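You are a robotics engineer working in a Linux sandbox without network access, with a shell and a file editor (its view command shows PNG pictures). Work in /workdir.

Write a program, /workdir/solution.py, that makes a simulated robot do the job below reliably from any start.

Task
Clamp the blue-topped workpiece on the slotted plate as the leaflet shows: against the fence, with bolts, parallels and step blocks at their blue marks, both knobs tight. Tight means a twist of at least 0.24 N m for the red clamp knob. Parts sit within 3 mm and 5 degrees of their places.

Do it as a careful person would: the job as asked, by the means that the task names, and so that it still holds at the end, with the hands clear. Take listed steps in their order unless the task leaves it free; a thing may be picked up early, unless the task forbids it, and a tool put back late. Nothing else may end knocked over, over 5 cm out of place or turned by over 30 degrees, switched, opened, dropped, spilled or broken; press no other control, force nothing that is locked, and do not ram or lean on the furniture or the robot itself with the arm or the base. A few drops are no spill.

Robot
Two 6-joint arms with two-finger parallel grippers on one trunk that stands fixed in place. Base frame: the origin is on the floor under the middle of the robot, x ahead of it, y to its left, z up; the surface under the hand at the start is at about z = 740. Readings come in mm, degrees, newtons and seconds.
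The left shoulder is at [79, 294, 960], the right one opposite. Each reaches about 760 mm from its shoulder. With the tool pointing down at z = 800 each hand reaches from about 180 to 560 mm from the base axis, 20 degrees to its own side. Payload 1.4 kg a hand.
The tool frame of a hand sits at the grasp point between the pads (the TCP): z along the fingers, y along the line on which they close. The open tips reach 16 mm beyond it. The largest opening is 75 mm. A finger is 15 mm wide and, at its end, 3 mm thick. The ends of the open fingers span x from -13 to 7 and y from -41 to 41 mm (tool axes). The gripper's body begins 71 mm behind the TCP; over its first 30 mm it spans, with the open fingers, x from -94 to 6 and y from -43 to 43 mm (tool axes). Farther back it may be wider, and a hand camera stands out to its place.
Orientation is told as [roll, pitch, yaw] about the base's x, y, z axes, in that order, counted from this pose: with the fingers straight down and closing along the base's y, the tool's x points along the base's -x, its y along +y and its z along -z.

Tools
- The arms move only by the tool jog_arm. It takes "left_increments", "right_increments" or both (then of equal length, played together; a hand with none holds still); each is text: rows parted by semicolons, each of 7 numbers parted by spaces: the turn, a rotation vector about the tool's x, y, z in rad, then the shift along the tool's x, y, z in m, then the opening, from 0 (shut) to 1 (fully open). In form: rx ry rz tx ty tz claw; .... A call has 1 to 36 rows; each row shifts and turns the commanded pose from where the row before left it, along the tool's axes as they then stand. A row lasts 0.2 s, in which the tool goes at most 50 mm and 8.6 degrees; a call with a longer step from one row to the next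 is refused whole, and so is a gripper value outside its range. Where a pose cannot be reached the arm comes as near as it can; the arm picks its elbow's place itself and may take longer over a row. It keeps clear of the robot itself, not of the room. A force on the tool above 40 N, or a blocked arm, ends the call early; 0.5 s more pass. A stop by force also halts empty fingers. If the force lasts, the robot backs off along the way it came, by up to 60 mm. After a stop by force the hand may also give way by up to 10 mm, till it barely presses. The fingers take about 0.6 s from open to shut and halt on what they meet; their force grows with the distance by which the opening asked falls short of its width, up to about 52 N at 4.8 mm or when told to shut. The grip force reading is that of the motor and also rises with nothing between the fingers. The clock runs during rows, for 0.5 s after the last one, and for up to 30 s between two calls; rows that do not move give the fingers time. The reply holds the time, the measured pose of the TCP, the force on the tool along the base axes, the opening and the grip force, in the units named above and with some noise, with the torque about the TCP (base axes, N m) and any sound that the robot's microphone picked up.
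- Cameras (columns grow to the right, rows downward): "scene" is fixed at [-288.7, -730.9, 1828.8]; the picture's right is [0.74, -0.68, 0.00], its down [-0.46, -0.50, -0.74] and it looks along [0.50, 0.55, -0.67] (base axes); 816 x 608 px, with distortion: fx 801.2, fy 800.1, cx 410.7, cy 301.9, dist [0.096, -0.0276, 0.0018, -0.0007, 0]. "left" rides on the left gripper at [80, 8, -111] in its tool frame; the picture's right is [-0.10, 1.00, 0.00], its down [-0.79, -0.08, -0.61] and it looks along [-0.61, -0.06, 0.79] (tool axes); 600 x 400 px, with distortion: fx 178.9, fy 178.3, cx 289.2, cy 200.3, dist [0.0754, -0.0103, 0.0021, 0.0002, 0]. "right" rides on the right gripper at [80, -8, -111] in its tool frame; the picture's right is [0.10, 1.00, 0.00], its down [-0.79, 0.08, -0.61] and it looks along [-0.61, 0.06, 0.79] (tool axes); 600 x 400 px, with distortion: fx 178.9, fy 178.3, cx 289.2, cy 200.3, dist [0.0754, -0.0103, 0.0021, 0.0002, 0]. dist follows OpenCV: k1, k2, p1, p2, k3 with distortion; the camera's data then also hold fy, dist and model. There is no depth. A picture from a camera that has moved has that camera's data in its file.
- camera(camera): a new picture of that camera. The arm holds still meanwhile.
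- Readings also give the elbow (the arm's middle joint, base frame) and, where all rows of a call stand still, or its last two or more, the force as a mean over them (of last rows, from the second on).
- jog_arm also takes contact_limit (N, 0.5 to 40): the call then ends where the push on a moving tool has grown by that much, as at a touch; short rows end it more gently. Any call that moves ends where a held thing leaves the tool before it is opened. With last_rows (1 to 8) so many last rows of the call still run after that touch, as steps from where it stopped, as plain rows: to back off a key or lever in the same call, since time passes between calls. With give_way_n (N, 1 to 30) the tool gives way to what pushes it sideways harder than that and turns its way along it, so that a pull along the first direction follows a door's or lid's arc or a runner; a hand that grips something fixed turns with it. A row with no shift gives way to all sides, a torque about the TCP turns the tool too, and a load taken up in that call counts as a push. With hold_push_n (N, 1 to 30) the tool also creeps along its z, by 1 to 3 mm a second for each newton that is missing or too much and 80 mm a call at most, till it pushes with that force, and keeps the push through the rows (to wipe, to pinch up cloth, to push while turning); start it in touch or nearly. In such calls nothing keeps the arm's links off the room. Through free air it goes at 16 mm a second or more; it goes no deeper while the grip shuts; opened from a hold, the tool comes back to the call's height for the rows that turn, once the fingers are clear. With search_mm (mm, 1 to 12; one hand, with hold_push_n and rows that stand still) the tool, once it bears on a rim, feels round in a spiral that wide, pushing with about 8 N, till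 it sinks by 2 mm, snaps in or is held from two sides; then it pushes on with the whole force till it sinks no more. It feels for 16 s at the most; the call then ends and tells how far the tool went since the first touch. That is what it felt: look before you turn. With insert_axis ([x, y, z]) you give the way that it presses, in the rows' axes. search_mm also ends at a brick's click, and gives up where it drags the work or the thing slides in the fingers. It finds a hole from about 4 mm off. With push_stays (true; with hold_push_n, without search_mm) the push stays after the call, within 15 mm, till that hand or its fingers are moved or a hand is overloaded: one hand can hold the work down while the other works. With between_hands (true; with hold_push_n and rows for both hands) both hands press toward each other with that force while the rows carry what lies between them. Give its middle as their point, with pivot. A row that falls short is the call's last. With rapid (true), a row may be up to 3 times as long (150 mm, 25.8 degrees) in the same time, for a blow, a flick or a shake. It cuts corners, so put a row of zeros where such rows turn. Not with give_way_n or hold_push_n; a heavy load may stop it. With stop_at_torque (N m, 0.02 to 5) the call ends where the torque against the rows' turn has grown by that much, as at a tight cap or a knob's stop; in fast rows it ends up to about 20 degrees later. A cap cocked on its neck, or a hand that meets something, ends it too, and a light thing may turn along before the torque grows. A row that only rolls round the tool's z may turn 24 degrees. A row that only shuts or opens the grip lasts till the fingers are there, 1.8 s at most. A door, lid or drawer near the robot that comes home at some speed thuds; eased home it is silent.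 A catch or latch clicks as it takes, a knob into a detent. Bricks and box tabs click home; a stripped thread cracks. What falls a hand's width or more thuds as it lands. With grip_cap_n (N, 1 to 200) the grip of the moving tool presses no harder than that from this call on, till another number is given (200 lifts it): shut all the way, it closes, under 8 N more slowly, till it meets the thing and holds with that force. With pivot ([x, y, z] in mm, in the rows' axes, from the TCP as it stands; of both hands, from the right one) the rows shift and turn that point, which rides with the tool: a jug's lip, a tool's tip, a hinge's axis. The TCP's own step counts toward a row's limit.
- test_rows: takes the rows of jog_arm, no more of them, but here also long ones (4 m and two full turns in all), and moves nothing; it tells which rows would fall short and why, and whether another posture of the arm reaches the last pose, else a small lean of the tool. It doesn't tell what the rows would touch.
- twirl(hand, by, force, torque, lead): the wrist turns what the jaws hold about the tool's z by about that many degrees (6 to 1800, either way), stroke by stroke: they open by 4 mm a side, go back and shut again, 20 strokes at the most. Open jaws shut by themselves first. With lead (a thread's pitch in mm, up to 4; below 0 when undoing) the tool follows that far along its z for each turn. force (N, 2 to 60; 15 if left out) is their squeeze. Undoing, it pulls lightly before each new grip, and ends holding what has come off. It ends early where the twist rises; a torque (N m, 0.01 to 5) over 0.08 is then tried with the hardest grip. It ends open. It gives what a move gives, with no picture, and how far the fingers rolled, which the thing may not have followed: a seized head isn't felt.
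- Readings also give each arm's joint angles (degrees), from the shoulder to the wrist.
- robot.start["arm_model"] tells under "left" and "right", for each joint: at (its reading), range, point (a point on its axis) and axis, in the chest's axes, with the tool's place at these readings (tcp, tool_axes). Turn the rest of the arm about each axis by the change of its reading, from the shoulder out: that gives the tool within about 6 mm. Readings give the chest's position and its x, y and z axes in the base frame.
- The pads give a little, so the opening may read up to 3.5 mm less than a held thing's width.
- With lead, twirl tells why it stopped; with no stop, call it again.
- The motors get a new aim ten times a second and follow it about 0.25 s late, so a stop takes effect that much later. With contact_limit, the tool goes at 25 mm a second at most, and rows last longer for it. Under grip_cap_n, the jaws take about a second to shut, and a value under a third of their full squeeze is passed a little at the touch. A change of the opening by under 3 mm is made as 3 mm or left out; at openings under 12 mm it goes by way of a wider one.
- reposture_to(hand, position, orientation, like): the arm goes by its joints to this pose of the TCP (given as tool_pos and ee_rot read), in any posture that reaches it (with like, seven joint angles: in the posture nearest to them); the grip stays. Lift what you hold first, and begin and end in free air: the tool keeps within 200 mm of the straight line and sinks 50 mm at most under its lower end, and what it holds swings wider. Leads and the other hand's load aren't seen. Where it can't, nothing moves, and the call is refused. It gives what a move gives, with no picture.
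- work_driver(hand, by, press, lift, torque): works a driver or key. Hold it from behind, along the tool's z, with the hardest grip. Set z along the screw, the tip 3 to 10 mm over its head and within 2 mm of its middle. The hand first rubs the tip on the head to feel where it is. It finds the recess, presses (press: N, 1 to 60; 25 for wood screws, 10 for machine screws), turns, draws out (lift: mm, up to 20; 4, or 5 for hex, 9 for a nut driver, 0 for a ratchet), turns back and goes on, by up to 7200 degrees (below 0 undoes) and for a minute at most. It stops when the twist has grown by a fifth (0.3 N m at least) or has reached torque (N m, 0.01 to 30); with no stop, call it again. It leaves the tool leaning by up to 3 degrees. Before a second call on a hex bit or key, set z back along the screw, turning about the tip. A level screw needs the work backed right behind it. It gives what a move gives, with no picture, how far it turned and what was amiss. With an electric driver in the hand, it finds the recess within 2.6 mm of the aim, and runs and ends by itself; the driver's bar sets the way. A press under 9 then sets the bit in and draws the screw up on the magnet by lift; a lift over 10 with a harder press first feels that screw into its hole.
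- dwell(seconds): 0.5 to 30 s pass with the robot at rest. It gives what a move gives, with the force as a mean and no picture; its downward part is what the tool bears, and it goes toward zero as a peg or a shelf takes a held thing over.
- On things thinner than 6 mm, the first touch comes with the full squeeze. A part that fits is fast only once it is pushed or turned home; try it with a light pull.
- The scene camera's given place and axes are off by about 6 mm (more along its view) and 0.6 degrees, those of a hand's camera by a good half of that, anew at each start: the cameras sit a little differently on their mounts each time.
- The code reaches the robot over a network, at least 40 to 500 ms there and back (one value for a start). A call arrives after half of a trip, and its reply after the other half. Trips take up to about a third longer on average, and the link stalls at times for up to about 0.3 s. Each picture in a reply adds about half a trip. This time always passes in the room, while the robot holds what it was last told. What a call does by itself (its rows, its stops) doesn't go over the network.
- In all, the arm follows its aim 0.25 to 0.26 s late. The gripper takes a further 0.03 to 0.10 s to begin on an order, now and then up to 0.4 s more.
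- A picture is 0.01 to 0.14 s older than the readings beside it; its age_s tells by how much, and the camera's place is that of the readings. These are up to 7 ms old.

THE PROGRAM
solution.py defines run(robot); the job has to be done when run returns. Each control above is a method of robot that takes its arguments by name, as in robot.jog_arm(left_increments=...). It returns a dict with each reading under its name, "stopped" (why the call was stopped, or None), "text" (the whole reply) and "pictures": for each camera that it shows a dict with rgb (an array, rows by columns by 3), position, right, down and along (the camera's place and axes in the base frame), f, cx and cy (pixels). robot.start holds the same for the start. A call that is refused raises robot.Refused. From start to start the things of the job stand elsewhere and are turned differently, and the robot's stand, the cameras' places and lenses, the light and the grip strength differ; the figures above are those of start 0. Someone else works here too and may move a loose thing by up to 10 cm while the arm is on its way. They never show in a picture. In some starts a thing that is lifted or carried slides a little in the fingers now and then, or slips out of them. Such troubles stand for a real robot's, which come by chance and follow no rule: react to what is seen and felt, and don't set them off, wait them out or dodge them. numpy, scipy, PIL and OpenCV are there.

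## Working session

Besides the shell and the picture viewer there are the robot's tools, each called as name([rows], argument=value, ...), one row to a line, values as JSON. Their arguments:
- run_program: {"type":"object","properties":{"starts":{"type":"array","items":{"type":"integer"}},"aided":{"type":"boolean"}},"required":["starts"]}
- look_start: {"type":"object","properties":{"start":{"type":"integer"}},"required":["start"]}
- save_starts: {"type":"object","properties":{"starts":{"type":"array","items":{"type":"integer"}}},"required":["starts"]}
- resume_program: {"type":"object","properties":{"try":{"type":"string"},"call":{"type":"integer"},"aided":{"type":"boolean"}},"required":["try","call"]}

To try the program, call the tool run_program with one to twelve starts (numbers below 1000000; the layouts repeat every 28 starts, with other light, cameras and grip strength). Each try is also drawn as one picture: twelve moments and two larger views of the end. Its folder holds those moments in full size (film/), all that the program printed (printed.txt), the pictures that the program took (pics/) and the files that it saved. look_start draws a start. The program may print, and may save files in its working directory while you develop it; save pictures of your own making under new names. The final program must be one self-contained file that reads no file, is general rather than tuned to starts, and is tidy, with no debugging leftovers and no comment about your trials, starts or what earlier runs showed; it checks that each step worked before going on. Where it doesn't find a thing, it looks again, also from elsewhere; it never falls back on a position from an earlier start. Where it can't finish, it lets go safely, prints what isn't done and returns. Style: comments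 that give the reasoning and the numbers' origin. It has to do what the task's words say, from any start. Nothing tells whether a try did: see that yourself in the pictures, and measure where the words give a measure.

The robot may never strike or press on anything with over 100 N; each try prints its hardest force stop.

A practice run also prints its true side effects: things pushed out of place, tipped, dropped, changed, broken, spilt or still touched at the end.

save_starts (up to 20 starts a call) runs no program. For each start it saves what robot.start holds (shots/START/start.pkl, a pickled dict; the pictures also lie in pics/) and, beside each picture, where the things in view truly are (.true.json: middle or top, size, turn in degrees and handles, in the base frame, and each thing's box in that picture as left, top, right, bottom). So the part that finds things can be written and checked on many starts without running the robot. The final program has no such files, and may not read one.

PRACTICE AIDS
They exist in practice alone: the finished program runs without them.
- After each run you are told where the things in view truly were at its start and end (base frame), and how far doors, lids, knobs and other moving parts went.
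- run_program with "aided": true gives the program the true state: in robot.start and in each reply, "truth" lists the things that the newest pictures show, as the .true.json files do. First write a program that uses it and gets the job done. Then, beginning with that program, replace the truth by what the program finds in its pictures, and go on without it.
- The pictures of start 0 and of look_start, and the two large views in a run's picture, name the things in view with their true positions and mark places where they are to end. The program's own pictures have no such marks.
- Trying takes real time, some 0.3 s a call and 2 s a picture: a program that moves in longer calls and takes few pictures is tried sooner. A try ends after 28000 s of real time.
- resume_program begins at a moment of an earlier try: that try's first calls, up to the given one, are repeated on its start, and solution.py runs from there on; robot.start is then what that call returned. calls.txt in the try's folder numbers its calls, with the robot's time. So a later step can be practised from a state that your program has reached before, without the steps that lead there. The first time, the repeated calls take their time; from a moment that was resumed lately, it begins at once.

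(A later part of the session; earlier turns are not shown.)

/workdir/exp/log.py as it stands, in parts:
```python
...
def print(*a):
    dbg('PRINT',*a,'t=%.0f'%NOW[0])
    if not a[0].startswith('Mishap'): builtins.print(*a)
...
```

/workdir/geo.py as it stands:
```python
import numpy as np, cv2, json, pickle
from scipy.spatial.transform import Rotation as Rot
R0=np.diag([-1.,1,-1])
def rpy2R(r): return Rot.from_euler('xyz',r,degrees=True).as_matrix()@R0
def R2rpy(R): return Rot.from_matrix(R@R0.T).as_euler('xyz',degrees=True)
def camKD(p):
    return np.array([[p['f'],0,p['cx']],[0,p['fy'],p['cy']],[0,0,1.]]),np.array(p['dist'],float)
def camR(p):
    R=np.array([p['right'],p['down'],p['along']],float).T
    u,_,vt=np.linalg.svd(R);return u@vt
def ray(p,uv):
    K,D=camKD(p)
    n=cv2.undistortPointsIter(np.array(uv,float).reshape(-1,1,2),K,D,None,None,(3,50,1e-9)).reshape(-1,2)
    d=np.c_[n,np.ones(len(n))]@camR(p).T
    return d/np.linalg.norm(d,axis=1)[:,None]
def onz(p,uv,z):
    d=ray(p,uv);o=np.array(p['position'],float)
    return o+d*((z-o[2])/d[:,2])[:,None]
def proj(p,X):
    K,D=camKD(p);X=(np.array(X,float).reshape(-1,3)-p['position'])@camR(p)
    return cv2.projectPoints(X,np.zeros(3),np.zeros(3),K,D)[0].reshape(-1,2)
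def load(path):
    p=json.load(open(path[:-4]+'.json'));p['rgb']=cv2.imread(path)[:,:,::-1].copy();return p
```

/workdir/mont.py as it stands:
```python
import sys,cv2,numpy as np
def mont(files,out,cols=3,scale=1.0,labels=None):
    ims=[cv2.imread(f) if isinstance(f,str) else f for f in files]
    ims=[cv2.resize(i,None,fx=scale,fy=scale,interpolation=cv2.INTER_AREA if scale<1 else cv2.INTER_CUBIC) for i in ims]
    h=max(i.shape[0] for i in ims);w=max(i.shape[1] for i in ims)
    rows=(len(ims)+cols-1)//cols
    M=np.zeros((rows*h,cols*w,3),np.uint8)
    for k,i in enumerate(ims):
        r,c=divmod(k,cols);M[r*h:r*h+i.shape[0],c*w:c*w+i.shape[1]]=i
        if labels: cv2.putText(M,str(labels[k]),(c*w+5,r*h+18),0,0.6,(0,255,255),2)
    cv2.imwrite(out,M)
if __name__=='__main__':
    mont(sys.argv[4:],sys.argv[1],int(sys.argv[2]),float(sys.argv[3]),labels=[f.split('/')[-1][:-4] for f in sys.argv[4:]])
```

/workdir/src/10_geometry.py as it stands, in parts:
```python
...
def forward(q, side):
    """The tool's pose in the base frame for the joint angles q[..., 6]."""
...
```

```bash
cd /workdir; cat exp/log.py exp/truth.py ql.py; cat src/40_vision.py; ls runs | tail -30
```

```text
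import pickle, builtins, time as _time, traceback, functools
_f=open('dbg.txt','w')
np.set_printoptions(precision=2,suppress=True,linewidth=220)
def dbg(*a): builtins.print(*a,file=_f,flush=True)
SNAPS=[];_n=[0];TRUTH={};CALLS=[0];NOW=[0.]
class Spy:
    """counts calls, keeps truth"""
    def __init__(s,r): s._r=r;s.start=r.start;s.Refused=r.Refused;s._note(r.start)
    def _note(s,rep):
        NOW[0]=rep.get('time_s',NOW[0])
        if rep.get('truth'): TRUTH['last']=rep['truth']
        for t in rep.get('truth') or []: TRUTH[t['name'],tuple(t['centre'])]=t
    def __getattr__(s,n):
        if n.startswith('_'): raise AttributeError(n)
        f=getattr(s._r,n)
        def g(**kw):
            CALLS[0]+=1;rep=f(**kw);s._note(rep);return rep
        return g
_pic=Arm.picture
def _picture(self):
    _n[0]+=1;return _pic(self)
Arm.picture=_picture
_snap=Rig.snap
def _snapw(self,arm,**kw):
    v=_snap(self,arm,**kw);v.n=_n[0]
    SNAPS.append(dict(n=_n[0],call=CALLS[0],name=arm.name,pose=v.pose,tool=arm.tool,opening=arm.opening,base=arm.model.base(),q=arm.q,play=arm.play,locked=v.locked,hold=arm.hold,brown=arm.brown.copy(),load=arm.load and arm.load.kind.name,things=[(t.kind.name,t.pose) for t in self.bench.things],fixtures={n:self.bench.fixtures.get(s) for n,s in(('board',BOARD),('leaflet',LEAFLET))},truth=TRUTH.get('last')))
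    dbg('    snap',_n[0],arm.name[0],'t=%.0f'%NOW[0],'plate n=%d s=%.2f'%(v.plate.count,v.plate.support),untwist(v.plate.pose).round(1) if v.locked else 'UNLOCKED')
    return v
Rig.snap=_snapw
def dump(**kw): pickle.dump(dict(snaps=SNAPS,truth=[v for k,v in TRUTH.items() if k!='last'],**kw),open('log.pkl','wb'))
_send=Arm.send
def _sendw(self,commands,**kw):
    try: _send(self,commands,**kw)
    except Mishap as e: dbg('  !! MISHAP',e,self.q);raise
    extra=[l for l in self.reply['text'].split('\n') if not l.startswith(('left_','right_','time_s','chest','left joints allow','right joints allow')) and l.strip()]
    if extra or abs(self.q-commands[-1]).max()>4: dbg('  !! send',self.name,(self.q-commands[-1]),self.q,extra,self.reply[self.name+'_force'],'t=%.0f'%NOW[0])
Arm.send=_sendw
def P6(p): return 'None' if p is None else '(%.1f %.1f %.1f yaw %.1f tilt %.1f)'%(*p[:3,3],np.degrees(np.arctan2(p[1,0],p[0,0])),np.degrees(np.arccos(np.clip(p[2,2],-1,1))))
def vs_truth(rig,thing,pose=None):
    pose=thing.pose if pose is None else pose
    if pose is None or 'last' not in TRUTH: return ''
    T=[t for t in true_things(TRUTH['last'],plate_origin(rig.arms[0].model.base())) if t.kind is thing.kind]
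    if not T: return 'truth?'
    m=thing.kind.middle(pose);t=min(T,key=lambda t:norm(t.middle-m))
    return 'err %s yaw %.0f%s'%((m-t.middle).round(1),thing.kind.gap(t.pose,pose)[5],' T%d'%t.tilt if t.tilt else '')
_sightings=Scout.sightings
def _sightingsw(self,views,kind,*a,**k):
    S=_sightings(self,views,kind,*a,**k);dbg('   sightings',kind.name,[v.n for v in views][-3:],' | '.join('%.2f+%.2f %s'%(s.contrast,s.fit.support,s.middle.round()) for s in S[:4]));return S
Scout.sightings=_sightingsw
_inspect=Scout.inspect
def _inspectw(self,t,*a):
    _inspect(self,t,*a);dbg('  inspect',t.kind.name,P6(t.pose),vs_truth(self.rig,t),'cpu %.0f'%_time.process_time())
Scout.inspect=_inspectw
LOGQ=[]
def _wrap(cls,name,after,before=None):
    f=getattr(cls,name)
    def g(self,*a,**k):
        if before: before(self,*a,**k)
        r=f(self,*a,**k);after(self,r,*a,**k);return r
    setattr(cls,name,g)
_wrap(Arm,'send',lambda s,r,*a,**k:LOGQ.append((NOW[0],s.side,*s.command,*s.q,*s.reply[s.name+'_force'],*s.reply[s.name+'_wrist_torque'],s.opening,s.reply[s.name+'_gripper_force'])))
_c0=[0]
def _b(s,*a,**k): _c0[0]=CALLS[0]
_wrap(Arm,'settle',lambda s,r,goal,slack,point,*a,**k:dbg('     settle',CALLS[0]-_c0[0],s.miss(goal,point),a),_b)
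_wrap(Arm,'grip',lambda s,r,o:dbg('     grip %.1f -> %.1f'%(o,s.opening)))
def _tb(s,t,*a,**k): s._p=t.pose
_wrap(Handler,'track',lambda s,r,t,*a:dbg('   track',t.kind.name,P6(t.pose),'moved',t.kind.gap(s._p,t.pose).round(1),vs_truth(s.rig,t)),_tb)
_S=Sighting.__init__
def _Sw(self,views,*a,**k):
    _S(self,views,*a,**k)
    if len(views)==1 and sys._getframe(1).f_code.co_name=='track': dbg('     sight c=%.2f s=%.2f n=%d'%(self.contrast,self.fit.support,self.fit.count))
import sys
Sighting.__init__=_Sw
_wrap(Handler,'fit_load',lambda s,f,arm,v,sp:(lambda g:dbg('     load s=%.2f n=%d'%(f.support,f.count),untwist(inv(arm.tool)@f.pose@inv(arm.hold)).round(1),'d2=%.0f'%(g@f.information@g)))(untwist(inv(arm.tool@arm.hold)@f.pose)))
_wrap(Handler,'see_load',lambda s,r,arm,**k:dbg('   see_load','SLID' if r else '',P6(arm.tool@arm.hold),vs_truth(s.rig,arm.load,arm.tool@arm.hold)))
_wrap(Handler,'approach',lambda s,r,arm,pose,*a,**k:dbg('  approach ->%.1f'%r,P6(arm.tool@arm.hold),'F',arm.reply[arm.name+'_force']))
def _pk(s,t,m):
    tl=m.start@inv(m.hold);dbg(' pick',t.kind.name,m.arm.name,'cost %.1f w %.0f'%(m.cost,m.width),'tilt %.0f'%np.degrees(np.arccos(-tl[2,2])),'q',m.arm.joints(tl).round(),'hold',untwist(m.hold).round(),'to',P6(m.end))
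_wrap(Handler,'straddle',lambda *a:None,_pk)
_wrap(Handler,'push',lambda s,r,arm,*a,**k:dbg('  push short',r.round(1),P6(arm.tool@arm.hold)))
_wrap(Scout,'review',lambda s,r,T,*a,**k:[dbg('  review',t.kind.name,P6(t.pose),vs_truth(s.rig,t)) for t in T])
_wrap(Job,'do',lambda s,r,kind,end,*a:dbg('DONE',kind.name,end,P6(s.placed[kind,end].pose),'call',CALLS[0],'t=%.0f cpu %.0f'%(NOW[0],_time.process_time())),lambda s,kind,end,*a:dbg('STEP',kind.name,end))
_wrap(Handler,'touch_down',lambda s,r,arm,pose,*a:dbg('  touch_down off %.1f'%r,P6(arm.tool@arm.hold),'aim',P6(pose)))
_wrap(Winder,'swing',lambda s,r,a,b,free=False,corrected=False:free or dbg('   wind %d'%b,'miss',s.arm.miss(s.tool(b),Handler.PAD_MIDDLE).round(1),'F',s.arm.reply[s.arm.name+'_force'],'T',s.arm.reply[s.arm.name+'_wrist_torque'],'w',s.arm.opening))
def print(*a):
    dbg('PRINT',*a,'t=%.0f'%NOW[0])
    if not a[0].startswith('Mishap'): builtins.print(*a)
CHECK={};RESUME=None
FIX=dict(plate=PLATE,board=BOARD,leaflet=LEAFLET,beam=BEAM,tall=TALL_ZONE,lz=LEAFLET_ZONE);FIXN={v:k for k,v in FIX.items()}
def save_state(job,name):
    b=job.bench
    CHECK[name]=dict(call=CALLS[0],n=_n[0],arms=[dict({k:v for k,v in vars(a).items() if k in('q','play','command','lead','bias','claw','brown','width')},state=a.model.state,cov=a.model.covariance) for a in job.rig.arms],
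      things=[t.pose for t in b.things],placed={(k.name,e):b.things.index(t) for (k,e),t in job.placed.items()},litter=np.packbits(b.litter),fixtures={FIXN[s]:p for s,p in b.fixtures.items() if s in FIXN},zones={FIXN[s]:p for s,p in b.zones.items() if s in FIXN})
    CHECK[name]=pickle.loads(pickle.dumps(CHECK[name]));pickle.dump(CHECK,open('check.pkl','wb'))
def load_state(job,S):
    b=job.bench;K={k.name:k for k in Bench.PARTS}
    for a,s in zip(job.rig.arms,S['arms']):
        a.model.state=s.pop('state');a.model.covariance=s.pop('cov');vars(a).update(s)
    for t,p in zip(b.things,S['things']): t.pose=p
    job.placed.update({(K[k],e):b.things[i] for (k,e),i in S['placed'].items()})
    b.litter=np.unpackbits(S['litter'])[:b.litter.size].reshape(b.litter.shape)>0
    b.fixtures={FIX[k]:p for k,p in S['fixtures'].items()};b.zones={FIX[k]:p for k,p in S['zones'].items()};b.begun=True;CALLS[0]=S['call']
_do=Job.do
def _dow(self,kind,end,*a):
    if (kind,end) in self.placed: self.placed[kind,end].goal=a[0];return
    save_state(self,'%s%d'%(kind.name,end));_do(self,kind,end,*a);save_state(self,'last')
Job.do=_dow
def run(robot):
    job=Job(Spy(robot))
    if RESUME: load_state(job,pickle.loads(RESUME));job.scout.survey=lambda:None
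    try: job.run()
    except Exception: dbg(traceback.format_exc());builtins.print(traceback.format_exc()[-100:])
    finally: dump(q=np.array(LOGQ))
NAMES={'blue-topped workpiece':WORKPIECE,'short parallel':PARALLEL,'tall step block':BLOCK,'strap clamp':STRAP,'stop fence':FENCE,'slot bolt':BOLT,'thick washer':WASHER,'red clamp knob':KNOB}
def plate_origin(base):
    o=inv(base)[:3,3];return np.array([round(o[0]/50)*50,round((o[1]-40)/50)*50+40,740-TABLE])
def true_things(truth,origin):
    out=[]
    for t in truth:
        if t['name'] in NAMES:
            k=NAMES[t['name']];th=Thing(k,shift(*(np.array(t['centre'])-origin))@turn(Z,t['yaw'])@shift(*-k.solid.middle));th.tilt=t.get('tilt',0);out.append(th)
    return out
# ql.py run t0 t1 : fingertip position (approx, by the nearest snap's calibration), joint lag, force, torque
from dev import *
L=pickle.load(open(f'/workdir/runs/{sys.argv[1]}/log.pkl','rb'));Q=L['q']
T=[float(l.split()[1]) for l in open(f'/workdir/runs/{sys.argv[1]}/calls.txt')]
for r in Q[(Q[:,0]>=float(sys.argv[2]))&(Q[:,0]<=float(sys.argv[3]))]:
    side=int(r[1]);s=min((s for s in L['snaps'] if (s['name']=='left')==(side>0)),key=lambda s:abs(s['q']-r[8:14]).max()+abs(T[min(s['call'],len(T))-1]-r[0])/50)
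    m=Calibration(side);m.state[:6]=untwist(s['base']@m.ROUGH_PLATE);m.state[6:12]=backward(inv(s['base'])@s['tool'],side)-s['q']-m.error(s['q'],0,m.state*np.r_[np.ones(6),np.zeros(6),np.ones(21)])
    t=m.tool(r[8:14]);c=m.tool(r[2:8])
    print('%.0f'%r[0],'tip',(t@[0,0,16,1])[:3].round(1),'lag',(r[2:8]-r[8:14]).round(1),'F',r[14:17].round(0),'T',r[17:20],'w %.1f f %.0f'%tuple(r[20:22]))


# ---------------------------------------------------------------- pictures and edge fitting

class View:
    """A picture with its camera's pose and the solids (with poses) that may block its sight."""

    def __init__(self, picture, pose, blockers=(), brown=0):
        self.rgb = picture["rgb"].astype(np.float32)
        self.brown = brown  # the table's log_colour for this camera
        self.focal = np.array([picture["f"], picture["fy"]])
        self.centre = np.array([picture["cx"], picture["cy"]])
        self.distortion = np.array(picture["dist"], float)
        self.pose = pose
        self.blockers = list(blockers)

    @property
    def eye(self):
        return self.pose[:3, 3]

    def project(self, points):
        local = (points - self.eye) @ self.pose[:3, :3]
        x, y = np.moveaxis(local[..., :2] / np.maximum(local[..., 2:], 1e-3), -1, 0)
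        k1, k2, p1, p2, _ = self.distortion
        # The lens polynomial folds back far outside the picture, so it is cut off there.
        r2 = np.minimum(x * x + y * y, 5)
        gain = 1 + k1 * r2 + k2 * r2 * r2
        bent = [x * gain + 2 * p1 * x * y + p2 * (r2 + 2 * x * x),
                y * gain + 2 * p2 * x * y + p1 * (r2 + 2 * y * y)]
        pixels = np.stack(bent, -1) * self.focal + self.centre
        return np.where((r2 < 5)[..., None], pixels, -999.0)

    def colours(self, pixels):
        """Colours at a two-dimensional array of pixel positions."""
        return cv2.remap(self.rgb, pixels.astype(np.float32), None, cv2.INTER_LINEAR,
                         borderMode=cv2.BORDER_REPLICATE)

    def painted(self, points, paint):
        colour = log_colour(self.colours(self.project(points))) - self.brown
        return paint(*np.moveaxis(colour, -1, 0)).astype(np.float32)

    def frames(self, pixels):
        return ((pixels > 4) & (pixels < np.array(self.rgb.shape[1::-1]) - 5)).all(-1)

    def sees(self, points, others=()):
        """Which points lie inside the picture with nothing in front of them."""
        seen = self.frames(self.project(points))
        rays = unit(points - self.eye)
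        for solid, pose in self.blockers + list(others):
            middle = apply(pose, solid.middle[None])[0] - self.eye
            close = seen & (middle @ middle - (rays @ middle) ** 2 < solid.radius ** 2)
            if close.any():
                back = inv(pose)
                seen[close] = ~solid.hides(apply(back, points[close]), apply(back, self.eye[None])[0])
        return seen


class Profiles:
    """Edge strength across each visible edge point of a shape, within `reach` pixels."""

    STEP = 0.5

    def __init__(self, views, shape, pose, reach, others):
        self.offsets = np.arange(-reach, reach + 0.01, self.STEP)
        parts = [(np.zeros((0, len(self.offsets))), np.zeros((0, 6)), np.zeros(0, bool))]
        parts += filter(None, (self.sample(view, shape, pose, others) for view in views))
        self.strength, self.slope, self.outline = (np.concatenate(p) for p in zip(*parts))

    def sample(self, view, shape, pose, others):
        rows, outline = shape.edges(apply(inv(pose), view.eye[None])[0])
        points = apply(pose, rows[:, :3])
        seen = view.sees(points, others)
        rows, outline, points = rows[seen], outline[seen], points[seen]
        if not len(rows):
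            return None
        pixels = view.project(points)
        tangent = unit(view.project(points + 0.1 * rows[:, 3:6] @ pose[:3, :3].T) - pixels)
        normal = tangent[:, ::-1] * [-1, 1]
        moved = [view.project(apply(pose @ twist(e), rows[:, :3])) for e in np.eye(6) * 0.01]
        slope = ((np.array(moved) - pixels) * normal).sum(-1).T / 0.01
        wider = np.arange(-4, len(self.offsets) + 4) * self.STEP + self.offsets[0]
        line = pixels[:, None] + normal[:, None] * wider[:, None]
        c = sum(view.colours(line + aside * tangent[:, None]) for aside in (-0.9, 0, 0.9)) / 3
        step = (c[:, 2:-6] + c[:, 3:-5] - c[:, 5:-3] - c[:, 6:-2]) / 2
        ridge = 2 * c[:, 4:-4] - c[:, :-8] - c[:, 8:]
        tint, stroke = rows[:, None, 6:9], rows[:, 9, None, None] > 0
        tinted = (np.where(stroke, ridge, step) * tint).sum(-1)
        strength = np.where(tint.any(-1), tinted, norm(step, axis=-1) / 1.5)
        # Whatever a typical place along the profiles shows is grain, not edge.
        strength = np.maximum(strength - np.percentile(abs(strength), 40), 0)
        return strength, slope, outline

    def best_step(self, basis, mean, rng):
        """The step (in units of `basis`) that lays the most edge points on edges.

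        Random trials, drawn ever closer round the best ones, avoid the nearest wrong edge.
        """
        some = rng.permutation(len(self.slope))[:250]
        score = self.strength[some] / (self.strength[some] + 15)
        slope, spread = self.slope[some] @ basis / self.STEP, np.eye(basis.shape[1])
        centre, count = mean.copy(), len(self.offsets)
        for blur in (3.0, 2.0, 1.2, 0.7):
            soft = cv2.GaussianBlur(score, (0, 1), blur)
            trials = centre + rng.standard_normal((1200, len(mean))) @ spread
            trials[0] = 0
            at = (trials @ slope.T + count / 2).astype(int).clip(0, count - 1)
            value = soft[np.arange(len(some)), at].mean(1) - 0.003 * ((trials - mean) ** 2).sum(1)
            elite = trials[np.argsort(-value)[:25]]
            centre = elite[:8].mean(0)
            spread = np.linalg.cholesky(np.cov(elite.T) + 1e-6 * np.eye(len(mean))).T
        return centre

    def peaks(self):
        """For each point the offset of the best edge near it, and a weight from 0 to 1."""
        s = self.strength
        crest = (s[:, 1:-1] >= s[:, :-2]) & (s[:, 1:-1] > s[:, 2:])
        merit = crest * np.sqrt(s[:, 1:-1]) * np.exp(-0.25 * self.offsets[1:-1] ** 2)
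        best, rows = merit.argmax(1) + 1, np.arange(len(s))
        before, top, after = (s[rows, best + k] for k in (-1, 0, 1))
        within = 0.5 * (before - after) / np.minimum(before - 2 * top + after, -1e-3)
        weight = crest[rows, best - 1] * ((top - 3) / 15).clip(0, 1)
        return self.offsets[best] + self.STEP * within.clip(-1, 1), weight


class Fit:
    """The pose at which a shape's edges lie on those of the pictures.

    The columns of `basis` are the one-sigma twists by which the guess may be off. `support` is
    the share of the outline that found an edge, `count` the number of outline points in sight
    and `information` the inverse covariance of the result.
    """

    EDGE_NOISE = 0.8  # px; far above the scatter of a point, as neighbours err together

    def __init__(self, views, shape, guess, basis, others=()):
        self.pose, self.support, self.count = guess, 0.0, 0
        self.information = np.zeros((6, 6))
        step = np.zeros(basis.shape[1])
        rng = np.random.default_rng(0)
        found = Profiles(views, shape, guess, 2, others)
        if len(found.slope) < 8:
            return
        reach = np.percentile(norm(found.slope @ basis, axis=1), 80)
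        while reach > 1.0:
            found = Profiles(views, shape, self.pose, min(round(2.5 * reach) + 2, 40), others)
            if len(found.slope) < 8:
                return
            share = reach / np.percentile(norm(found.slope @ basis, axis=1), 80)
            step += share * found.best_step(basis * share, np.zeros(len(step)), rng)
            self.pose, reach = guess @ twist(basis @ step), reach / 3
        for _ in range(3):
            found = Profiles(views, shape, self.pose, 3, others)
            if len(found.slope) < 8:
                return
            offset, weight = found.peaks()
            slope, change = found.slope @ basis, np.zeros(len(step))
            for scale in (1.5, 1.0, 0.6, 0.5):
                trust = weight / (1 + ((offset - slope @ change) / scale) ** 2) ** 2
                weighted = slope.T * trust / self.EDGE_NOISE ** 2
                change = np.linalg.solve(weighted @ slope + np.eye(len(step)),
                                         weighted @ offset - step)
            step += change
            self.pose = guess @ twist(basis @ step)
        hit = np.sqrt(weight) * np.exp(-((offset - slope @ change) / 0.8) ** 2)
        self.count = int(found.outline.sum())
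        self.support = hit[found.outline].sum() / max(self.count, 8)
        self.information = (found.slope.T * trust) @ found.slope / self.EDGE_NOISE ** 2
017_start9
018_start7
019_start0
019_start7
020_start0
020_start7
021_start0
021_start7
022_start0
022_start7
023_start0
024_start0
025_start12
025_start16
025_start3
025_start7
026_start12
026_start16
026_start18
026_start23
026_start25
026_start3
026_start7
026_start9
027_start19
027_start20
027_start24
027_start25
027_start3
027_start6
```

```bash
cd /workdir; grep -n "!! send" runs/027_start24/dbg.txt | cut -c1-330 | awk 'NR<=12 || NR%12==0' | head -40; grep -n "STEP\|PRINT" runs/027_start24/dbg.txt | cut -c1-120 | tail -30
```

```text
1161:  !! send left [ 0.19  3.15 -4.13  1.86 -0.3  -0.49] [45.72 53.8  54.69 63.79 97.68 69.83] [] [5.2, -5.6, 0.3] t=1314
1175:  !! send left [ 0.09  2.01 -4.46  2.71 -0.26  0.16] [45.41 54.32 54.31 64.29 97.58 69.7 ] [] [-1.4, 1.3, -0.5] t=1340
1176:  !! send left [-0.06  2.05 -4.42  2.64 -0.05 -0.05] [45.49 54.37 51.89 64.7  97.5  69.72] [] [-10.0, 9.5, -0.8] t=1340
1178:  !! send left [-0.17  2.01 -4.4   3.93  0.27 -0.18] [45.39 54.33 51.91 66.   97.82 69.59] [] [-3.4, 2.9, 0.7] t=1342
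1182:  !! send left [-0.4   1.29 -4.06  3.02 -0.36  0.63] [47.73 55.18 50.5  60.8  90.11  4.8 ] [] [-5.8, 8.1, -0.5] t=1346
1186:  !! send left [-0.21  2.6  -4.31  3.71 -0.79  0.6 ] [ 49.99  53.14  53.96  64.49  82.62 -60.51] [] [1.3, -1.7, 1.9] t=1350
1188:  !! send left [-0.24  2.63 -4.43  4.26 -0.58  0.64] [ 50.22  52.29  55.4   67.21  82.01 -82.9 ] [] [7.7, -8.7, 2.1] t=1352
1190:  !! send left [ 0.06  2.3  -3.7   4.08 -0.84  0.86] [  49.95   50.93   58.11   69.08   82.82 -105.5 ] [] [3.7, -4.5, 1.5] t=1353
1193:  !! send left [ 0.09  3.1  -4.22  2.13 -0.37 -0.73] [45.44 53.49 54.58 63.27 97.49 69.5 ] [] [5.6, -6.5, 1.0] t=1361
1197:  !! send left [-0.44  2.43 -4.21  3.88  0.27  0.32] [46.13 53.77 55.08 60.69 95.88 48.2 ] [] [1.8, -0.6, 1.2] t=1367
1199:  !! send left [-0.34  1.89 -3.93  4.1   0.35  0.17] [46.94 54.73 53.4  59.68 93.59 26.01] [] [-1.9, 2.8, 0.5] t=1369
1204:  !! send left [-0.32  3.21 -4.48  3.4  -0.39  0.56] [ 49.65  53.88  54.61  63.02  83.02 -60.59] [] [8.1, -9.2, 0.5] t=1375
1230:  !! send left [ 0.3   1.7  -4.06  5.06 -1.    1.4 ] [  50.02   50.71   58.12   68.91   82.57 -105.29] [] [4.1, -7.8, 4.8] t=1400
1255:  !! send left [-0.2   2.49 -4.42  2.56 -0.2  -0.25] [  49.88   51.17   55.11   69.32   82.01 -105.41] [] [0.5, -1.6, -0.2] t=1426
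1278:  !! send left [ 0.53  2.4  -5.32  6.08 -1.89  1.43] [  49.93   51.32   57.01   69.7    81.88 -105.49] [] [1.5, -4.7, 3.7] t=1447
1301:  !! send left [ 0.29  2.47 -5.35  5.33 -2.    0.7 ] [ 49.94  52.02  55.79  66.47  80.61 -83.43] [] [-1.6, 0.6, 2.1] t=1469
1324:  !! send left [ 0.34  1.95 -5.21  4.03 -2.57  1.36] [ 49.91  52.8   53.81  63.2   80.72 -60.31] [] [3.3, -6.0, 4.5] t=1491
1350:  !! send left [-0.39  1.83 -5.63  2.84  0.38 -0.48] [46.27 55.12 45.92 69.21 97.3  69.78] [] [-3.8, 4.0, 0.1] t=1513
1376:  !! send left [-0.    1.64 -5.21  2.36  0.21 -0.39] [45.27 53.59 49.5  68.91 97.31 69.51] [] [-2.8, 2.9, -0.1] t=1532
1394:  !! send left [ 0.41  3.43 -4.83  4.03 -0.41 -0.78] [46.05 53.86 53.9  64.73 97.4  69.  ] [] [5.0, -7.0, 0.3] t=1570
1414:  !! send left [ 0.16  2.09 -4.51  2.7   0.23 -0.02] [46.19 54.98 48.28 66.38 97.52 68.88] [] [-1.8, 3.3, -0.6] t=1603
1444:  !! send left [-0.27  1.5  -6.62  3.19  0.11 -0.57] [46.28 55.54 47.93 64.61 97.4  68.49] [] [5.6, -4.8, 5.8] t=1623
1471:  !! send left [-0.11  2.3  -6.02  2.46 -0.38  0.12] [45.42 54.43 48.33 69.23 97.3  66.01] [] [1.0, -1.2, 1.6] t=1645
1491:  !! send left [-0.47  4.23 -6.49  3.67 -0.2  -0.1 ] [45.15 54.49 45.99 69.5  97.28 65.51] [] [8.1, -7.1, 1.8] t=1663
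1515:  !! send left [-0.16  1.81 -5.05  2.84 -0.72  0.73] [48.26 56.04 48.87 60.9  89.19  0.91] [] [-5.5, 6.8, -0.2] t=1682
1538:  !! send left [-0.19  3.7  -8.32  4.53  0.01 -0.07] [45.59 57.21 38.13 72.43 98.91 65.19] [] [2.3, -1.9, 1.9] t=1702
1562:  !! send left [-0.14  2.26 -4.65  2.    0.04  0.86] [47.27 56.1  49.73 59.73 92.89 22.7 ] [] [-2.1, 2.2, -2.2] t=1721
1584:  !! send left [-0.23  1.01 -4.42  2.47 -0.83  0.66] [47.19 53.16 53.88 57.   92.11 22.5 ] [] [0.1, -0.2, 2.8] t=1740
37:STEP bolt 1
91:STEP bolt -1
141:STEP fence 0
184:STEP parallel -1
270:STEP parallel 1
343:STEP workpiece 0
435:STEP step block -1
483:STEP step block 1
588:STEP strap -1
701:STEP strap 1
816:PRINT Mishap: a strap is 3.2 mm off its place. t=890
885:STEP washer -1
947:STEP washer 1
995:STEP knob -1
1033:PRINT Mishap: a knob is not where it was expected. t=1145
1339:PRINT Mishap: the fingers missed a knob. t=1506
1363:PRINT Mishap: the fingers did not get down round a knob. t=1524
1418:PRINT Mishap: the fingers missed a knob. t=1605
1428:PRINT Mishap: a knob is not where it was expected. t=1611
1450:PRINT Mishap: the fingers did not get down round a knob. t=1630
1458:PRINT Mishap: a knob is not where it was expected. t=1636
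1484:PRINT Mishap: the fingers missed a knob. t=1656
1533:PRINT Mishap: the fingers missed a knob. t=1697
1602:PRINT Mishap: the fingers missed a knob. t=1757
1603:PRINT Stopping: a knob could not be put in its place. t=1757
1607:PRINT Not done: knob not placed, knob not placed. t=1767
```

```bash
cd /workdir; head -c 1500 runs/027_start24/calls.txt; ls runs/027_start24
```

```text
1 2.8 s jog_arm
2 3.8 s jog_arm
3 4.6 s reposture_to
4 6.0 s jog_arm
5 6.1 s camera
6 7.5 s jog_arm
7 7.6 s camera
8 7.8 s camera
9 10.4 s jog_arm
10 10.5 s camera
11 12.6 s jog_arm
12 12.7 s camera
13 14.8 s jog_arm
14 14.8 s camera
15 18.7 s jog_arm
16 18.8 s camera
17 21.6 s jog_arm
18 21.7 s camera
19 24.4 s jog_arm
20 24.5 s camera
21 26.9 s jog_arm
22 27.0 s camera
23 29.4 s jog_arm
24 29.5 s camera
25 32.5 s jog_arm
26 32.6 s camera
27 35.4 s jog_arm
28 35.5 s camera
29 39.8 s jog_arm
30 43.0 s jog_arm
31 43.8 s reposture_to
32 45.0 s jog_arm
33 45.1 s camera
34 46.4 s jog_arm
35 46.5 s camera
36 46.6 s camera
37 49.0 s jog_arm
38 49.1 s camera
39 51.1 s jog_arm
40 51.2 s camera
41 53.2 s jog_arm
42 53.3 s camera
43 57.2 s jog_arm
44 57.3 s camera
45 60.3 s jog_arm
46 60.4 s camera
47 63.8 s jog_arm
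48 63.9 s camera
49 66.2 s jog_arm
50 66.3 s camera
51 68.1 s jog_arm
52 68.2 s camera
53 70.5 s jog_arm
54 70.6 s camera
55 72.4 s jog_arm
56 72.5 s camera
57 98.1 s jog_arm
58 98.1 s camera
59 102.6 s jog_arm
60 102.7 s camera
61 106.4 s jog_arm
62 108.9 s jog_arm
63 109.0 s camera
64 110.3 s jog_arm
65 110.4 s camera
66 114.9 s jog_arm
67 115.9 s jog_arm
68 116.9 s jog_arm
69 117.9 s jog_arm
70 118.9 s jog_arm
71 119.9 s jog_arm
72 120.9 s jog_arm
73 121.9 s jog_arm
74 123.1 s jog_arm
75 126.0 s jog_arm
76 126.1 s camera
77 128.5 s jog_arm
78 128.6 s camera
79 129.8 s jog_arm
80 129.9 s camera
81 132.1 s jog_arm
82 133.1 s jog_arm
83 133.2 s camera
84 134.3 s jog_arm
85 calls.txt
check.pkl
dbg.txt
film
film.png
log.pkl
pics
printed.txt
solution.py
```

```bash
cd /workdir; cat > drift.py <<'E'
from dev import *
for run in sys.argv[1:]:
    L=pickle.load(open(f'/workdir/runs/{run}/log.pkl','rb'));Q=L['q']
    for side in (1,-1):
        R=Q[Q[:,1]==side]
        print(run,side,len(R))
        for i in range(0,len(R),60):
            r=R[i:i+60]
            lag=r[:,2:8]-r[:,8:14]
            a=forward(r[:,2:8],side);b=forward(r[:,8:14],side)
            d=(a-b)[:,:3,3]
            print('  t %4.0f'%r[0,0],'lag',np.median(lag,0).round(1),'xyz',np.median(d,0).round(1),'q3 %.0f'%np.median(r[:,10]))
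E
python drift.py 027_start24
```

```text
027_start24 1 674
  t    4 lag [-0.   0.1  0.1 -0.4  0.2 -0. ] xyz [0.8 0.2 0.2] q3 95
  t  367 lag [ 0.  -0.3  0.3 -0.3  0.3 -0.1] xyz [ 1.  -0.1  1.6] q3 106
  t  474 lag [-0.1 -0.8  0.9 -0.5 -0.3 -0.2] xyz [-0.5 -0.4  3.6] q3 66
  t  603 lag [-0.1 -0.5  0.5 -0.3  0.2 -0.2] xyz [0.3 1.8 1.1] q3 90
  t  819 lag [-0.  -0.8  1.1 -0.4  0.2 -0.1] xyz [-0.9  2.1  1.2] q3 66
  t  925 lag [-0.2 -0.7  1.3 -0.6 -0.1 -0.1] xyz [-1.9  2.3  1. ] q3 89
  t 1236 lag [ 0.2 -1.8  2.2 -1.3  0.  -0.1] xyz [-2.2  0.8  3.6] q3 57
  t 1329 lag [ 0.1 -2.   4.1 -3.3  0.2 -0.3] xyz [-1.5  0.7 -2.7] q3 54
  t 1424 lag [ 0.1 -2.1  5.1 -3.2  0.3 -0.1] xyz [-3.9  3.7 -4.4] q3 53
  t 1526 lag [ 0.  -3.1  5.1 -3.1 -0.   0.1] xyz [-4.5  4.2 -0.2] q3 49
  t 1649 lag [ 0.2 -2.3  5.1 -2.9  0.1  0.1] xyz [-4.8  4.4 -3.1] q3 50
  t 1740 lag [-0.  -2.1  5.1 -2.9  0.3 -0.1] xyz [-3.3  5.8 -4.9] q3 53
027_start24 -1 229
  t    3 lag [ 0.   0.5  0.   0.  -0.   0.1] xyz [-0.4  0.3 -2. ] q3 86
  t  184 lag [-0.   0.2 -0.1  0.  -0.  -0.1] xyz [-0.1 -0.5 -0.7] q3 81
  t  619 lag [-0.2  0.3 -0.5  0.4  0.1 -0. ] xyz [ 1.4 -1.4 -0.3] q3 83
  t 1010 lag [-0.1  0.3  0.   0.1  0.1 -0.2] xyz [-0.2 -1.5 -1.6] q3 114
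```

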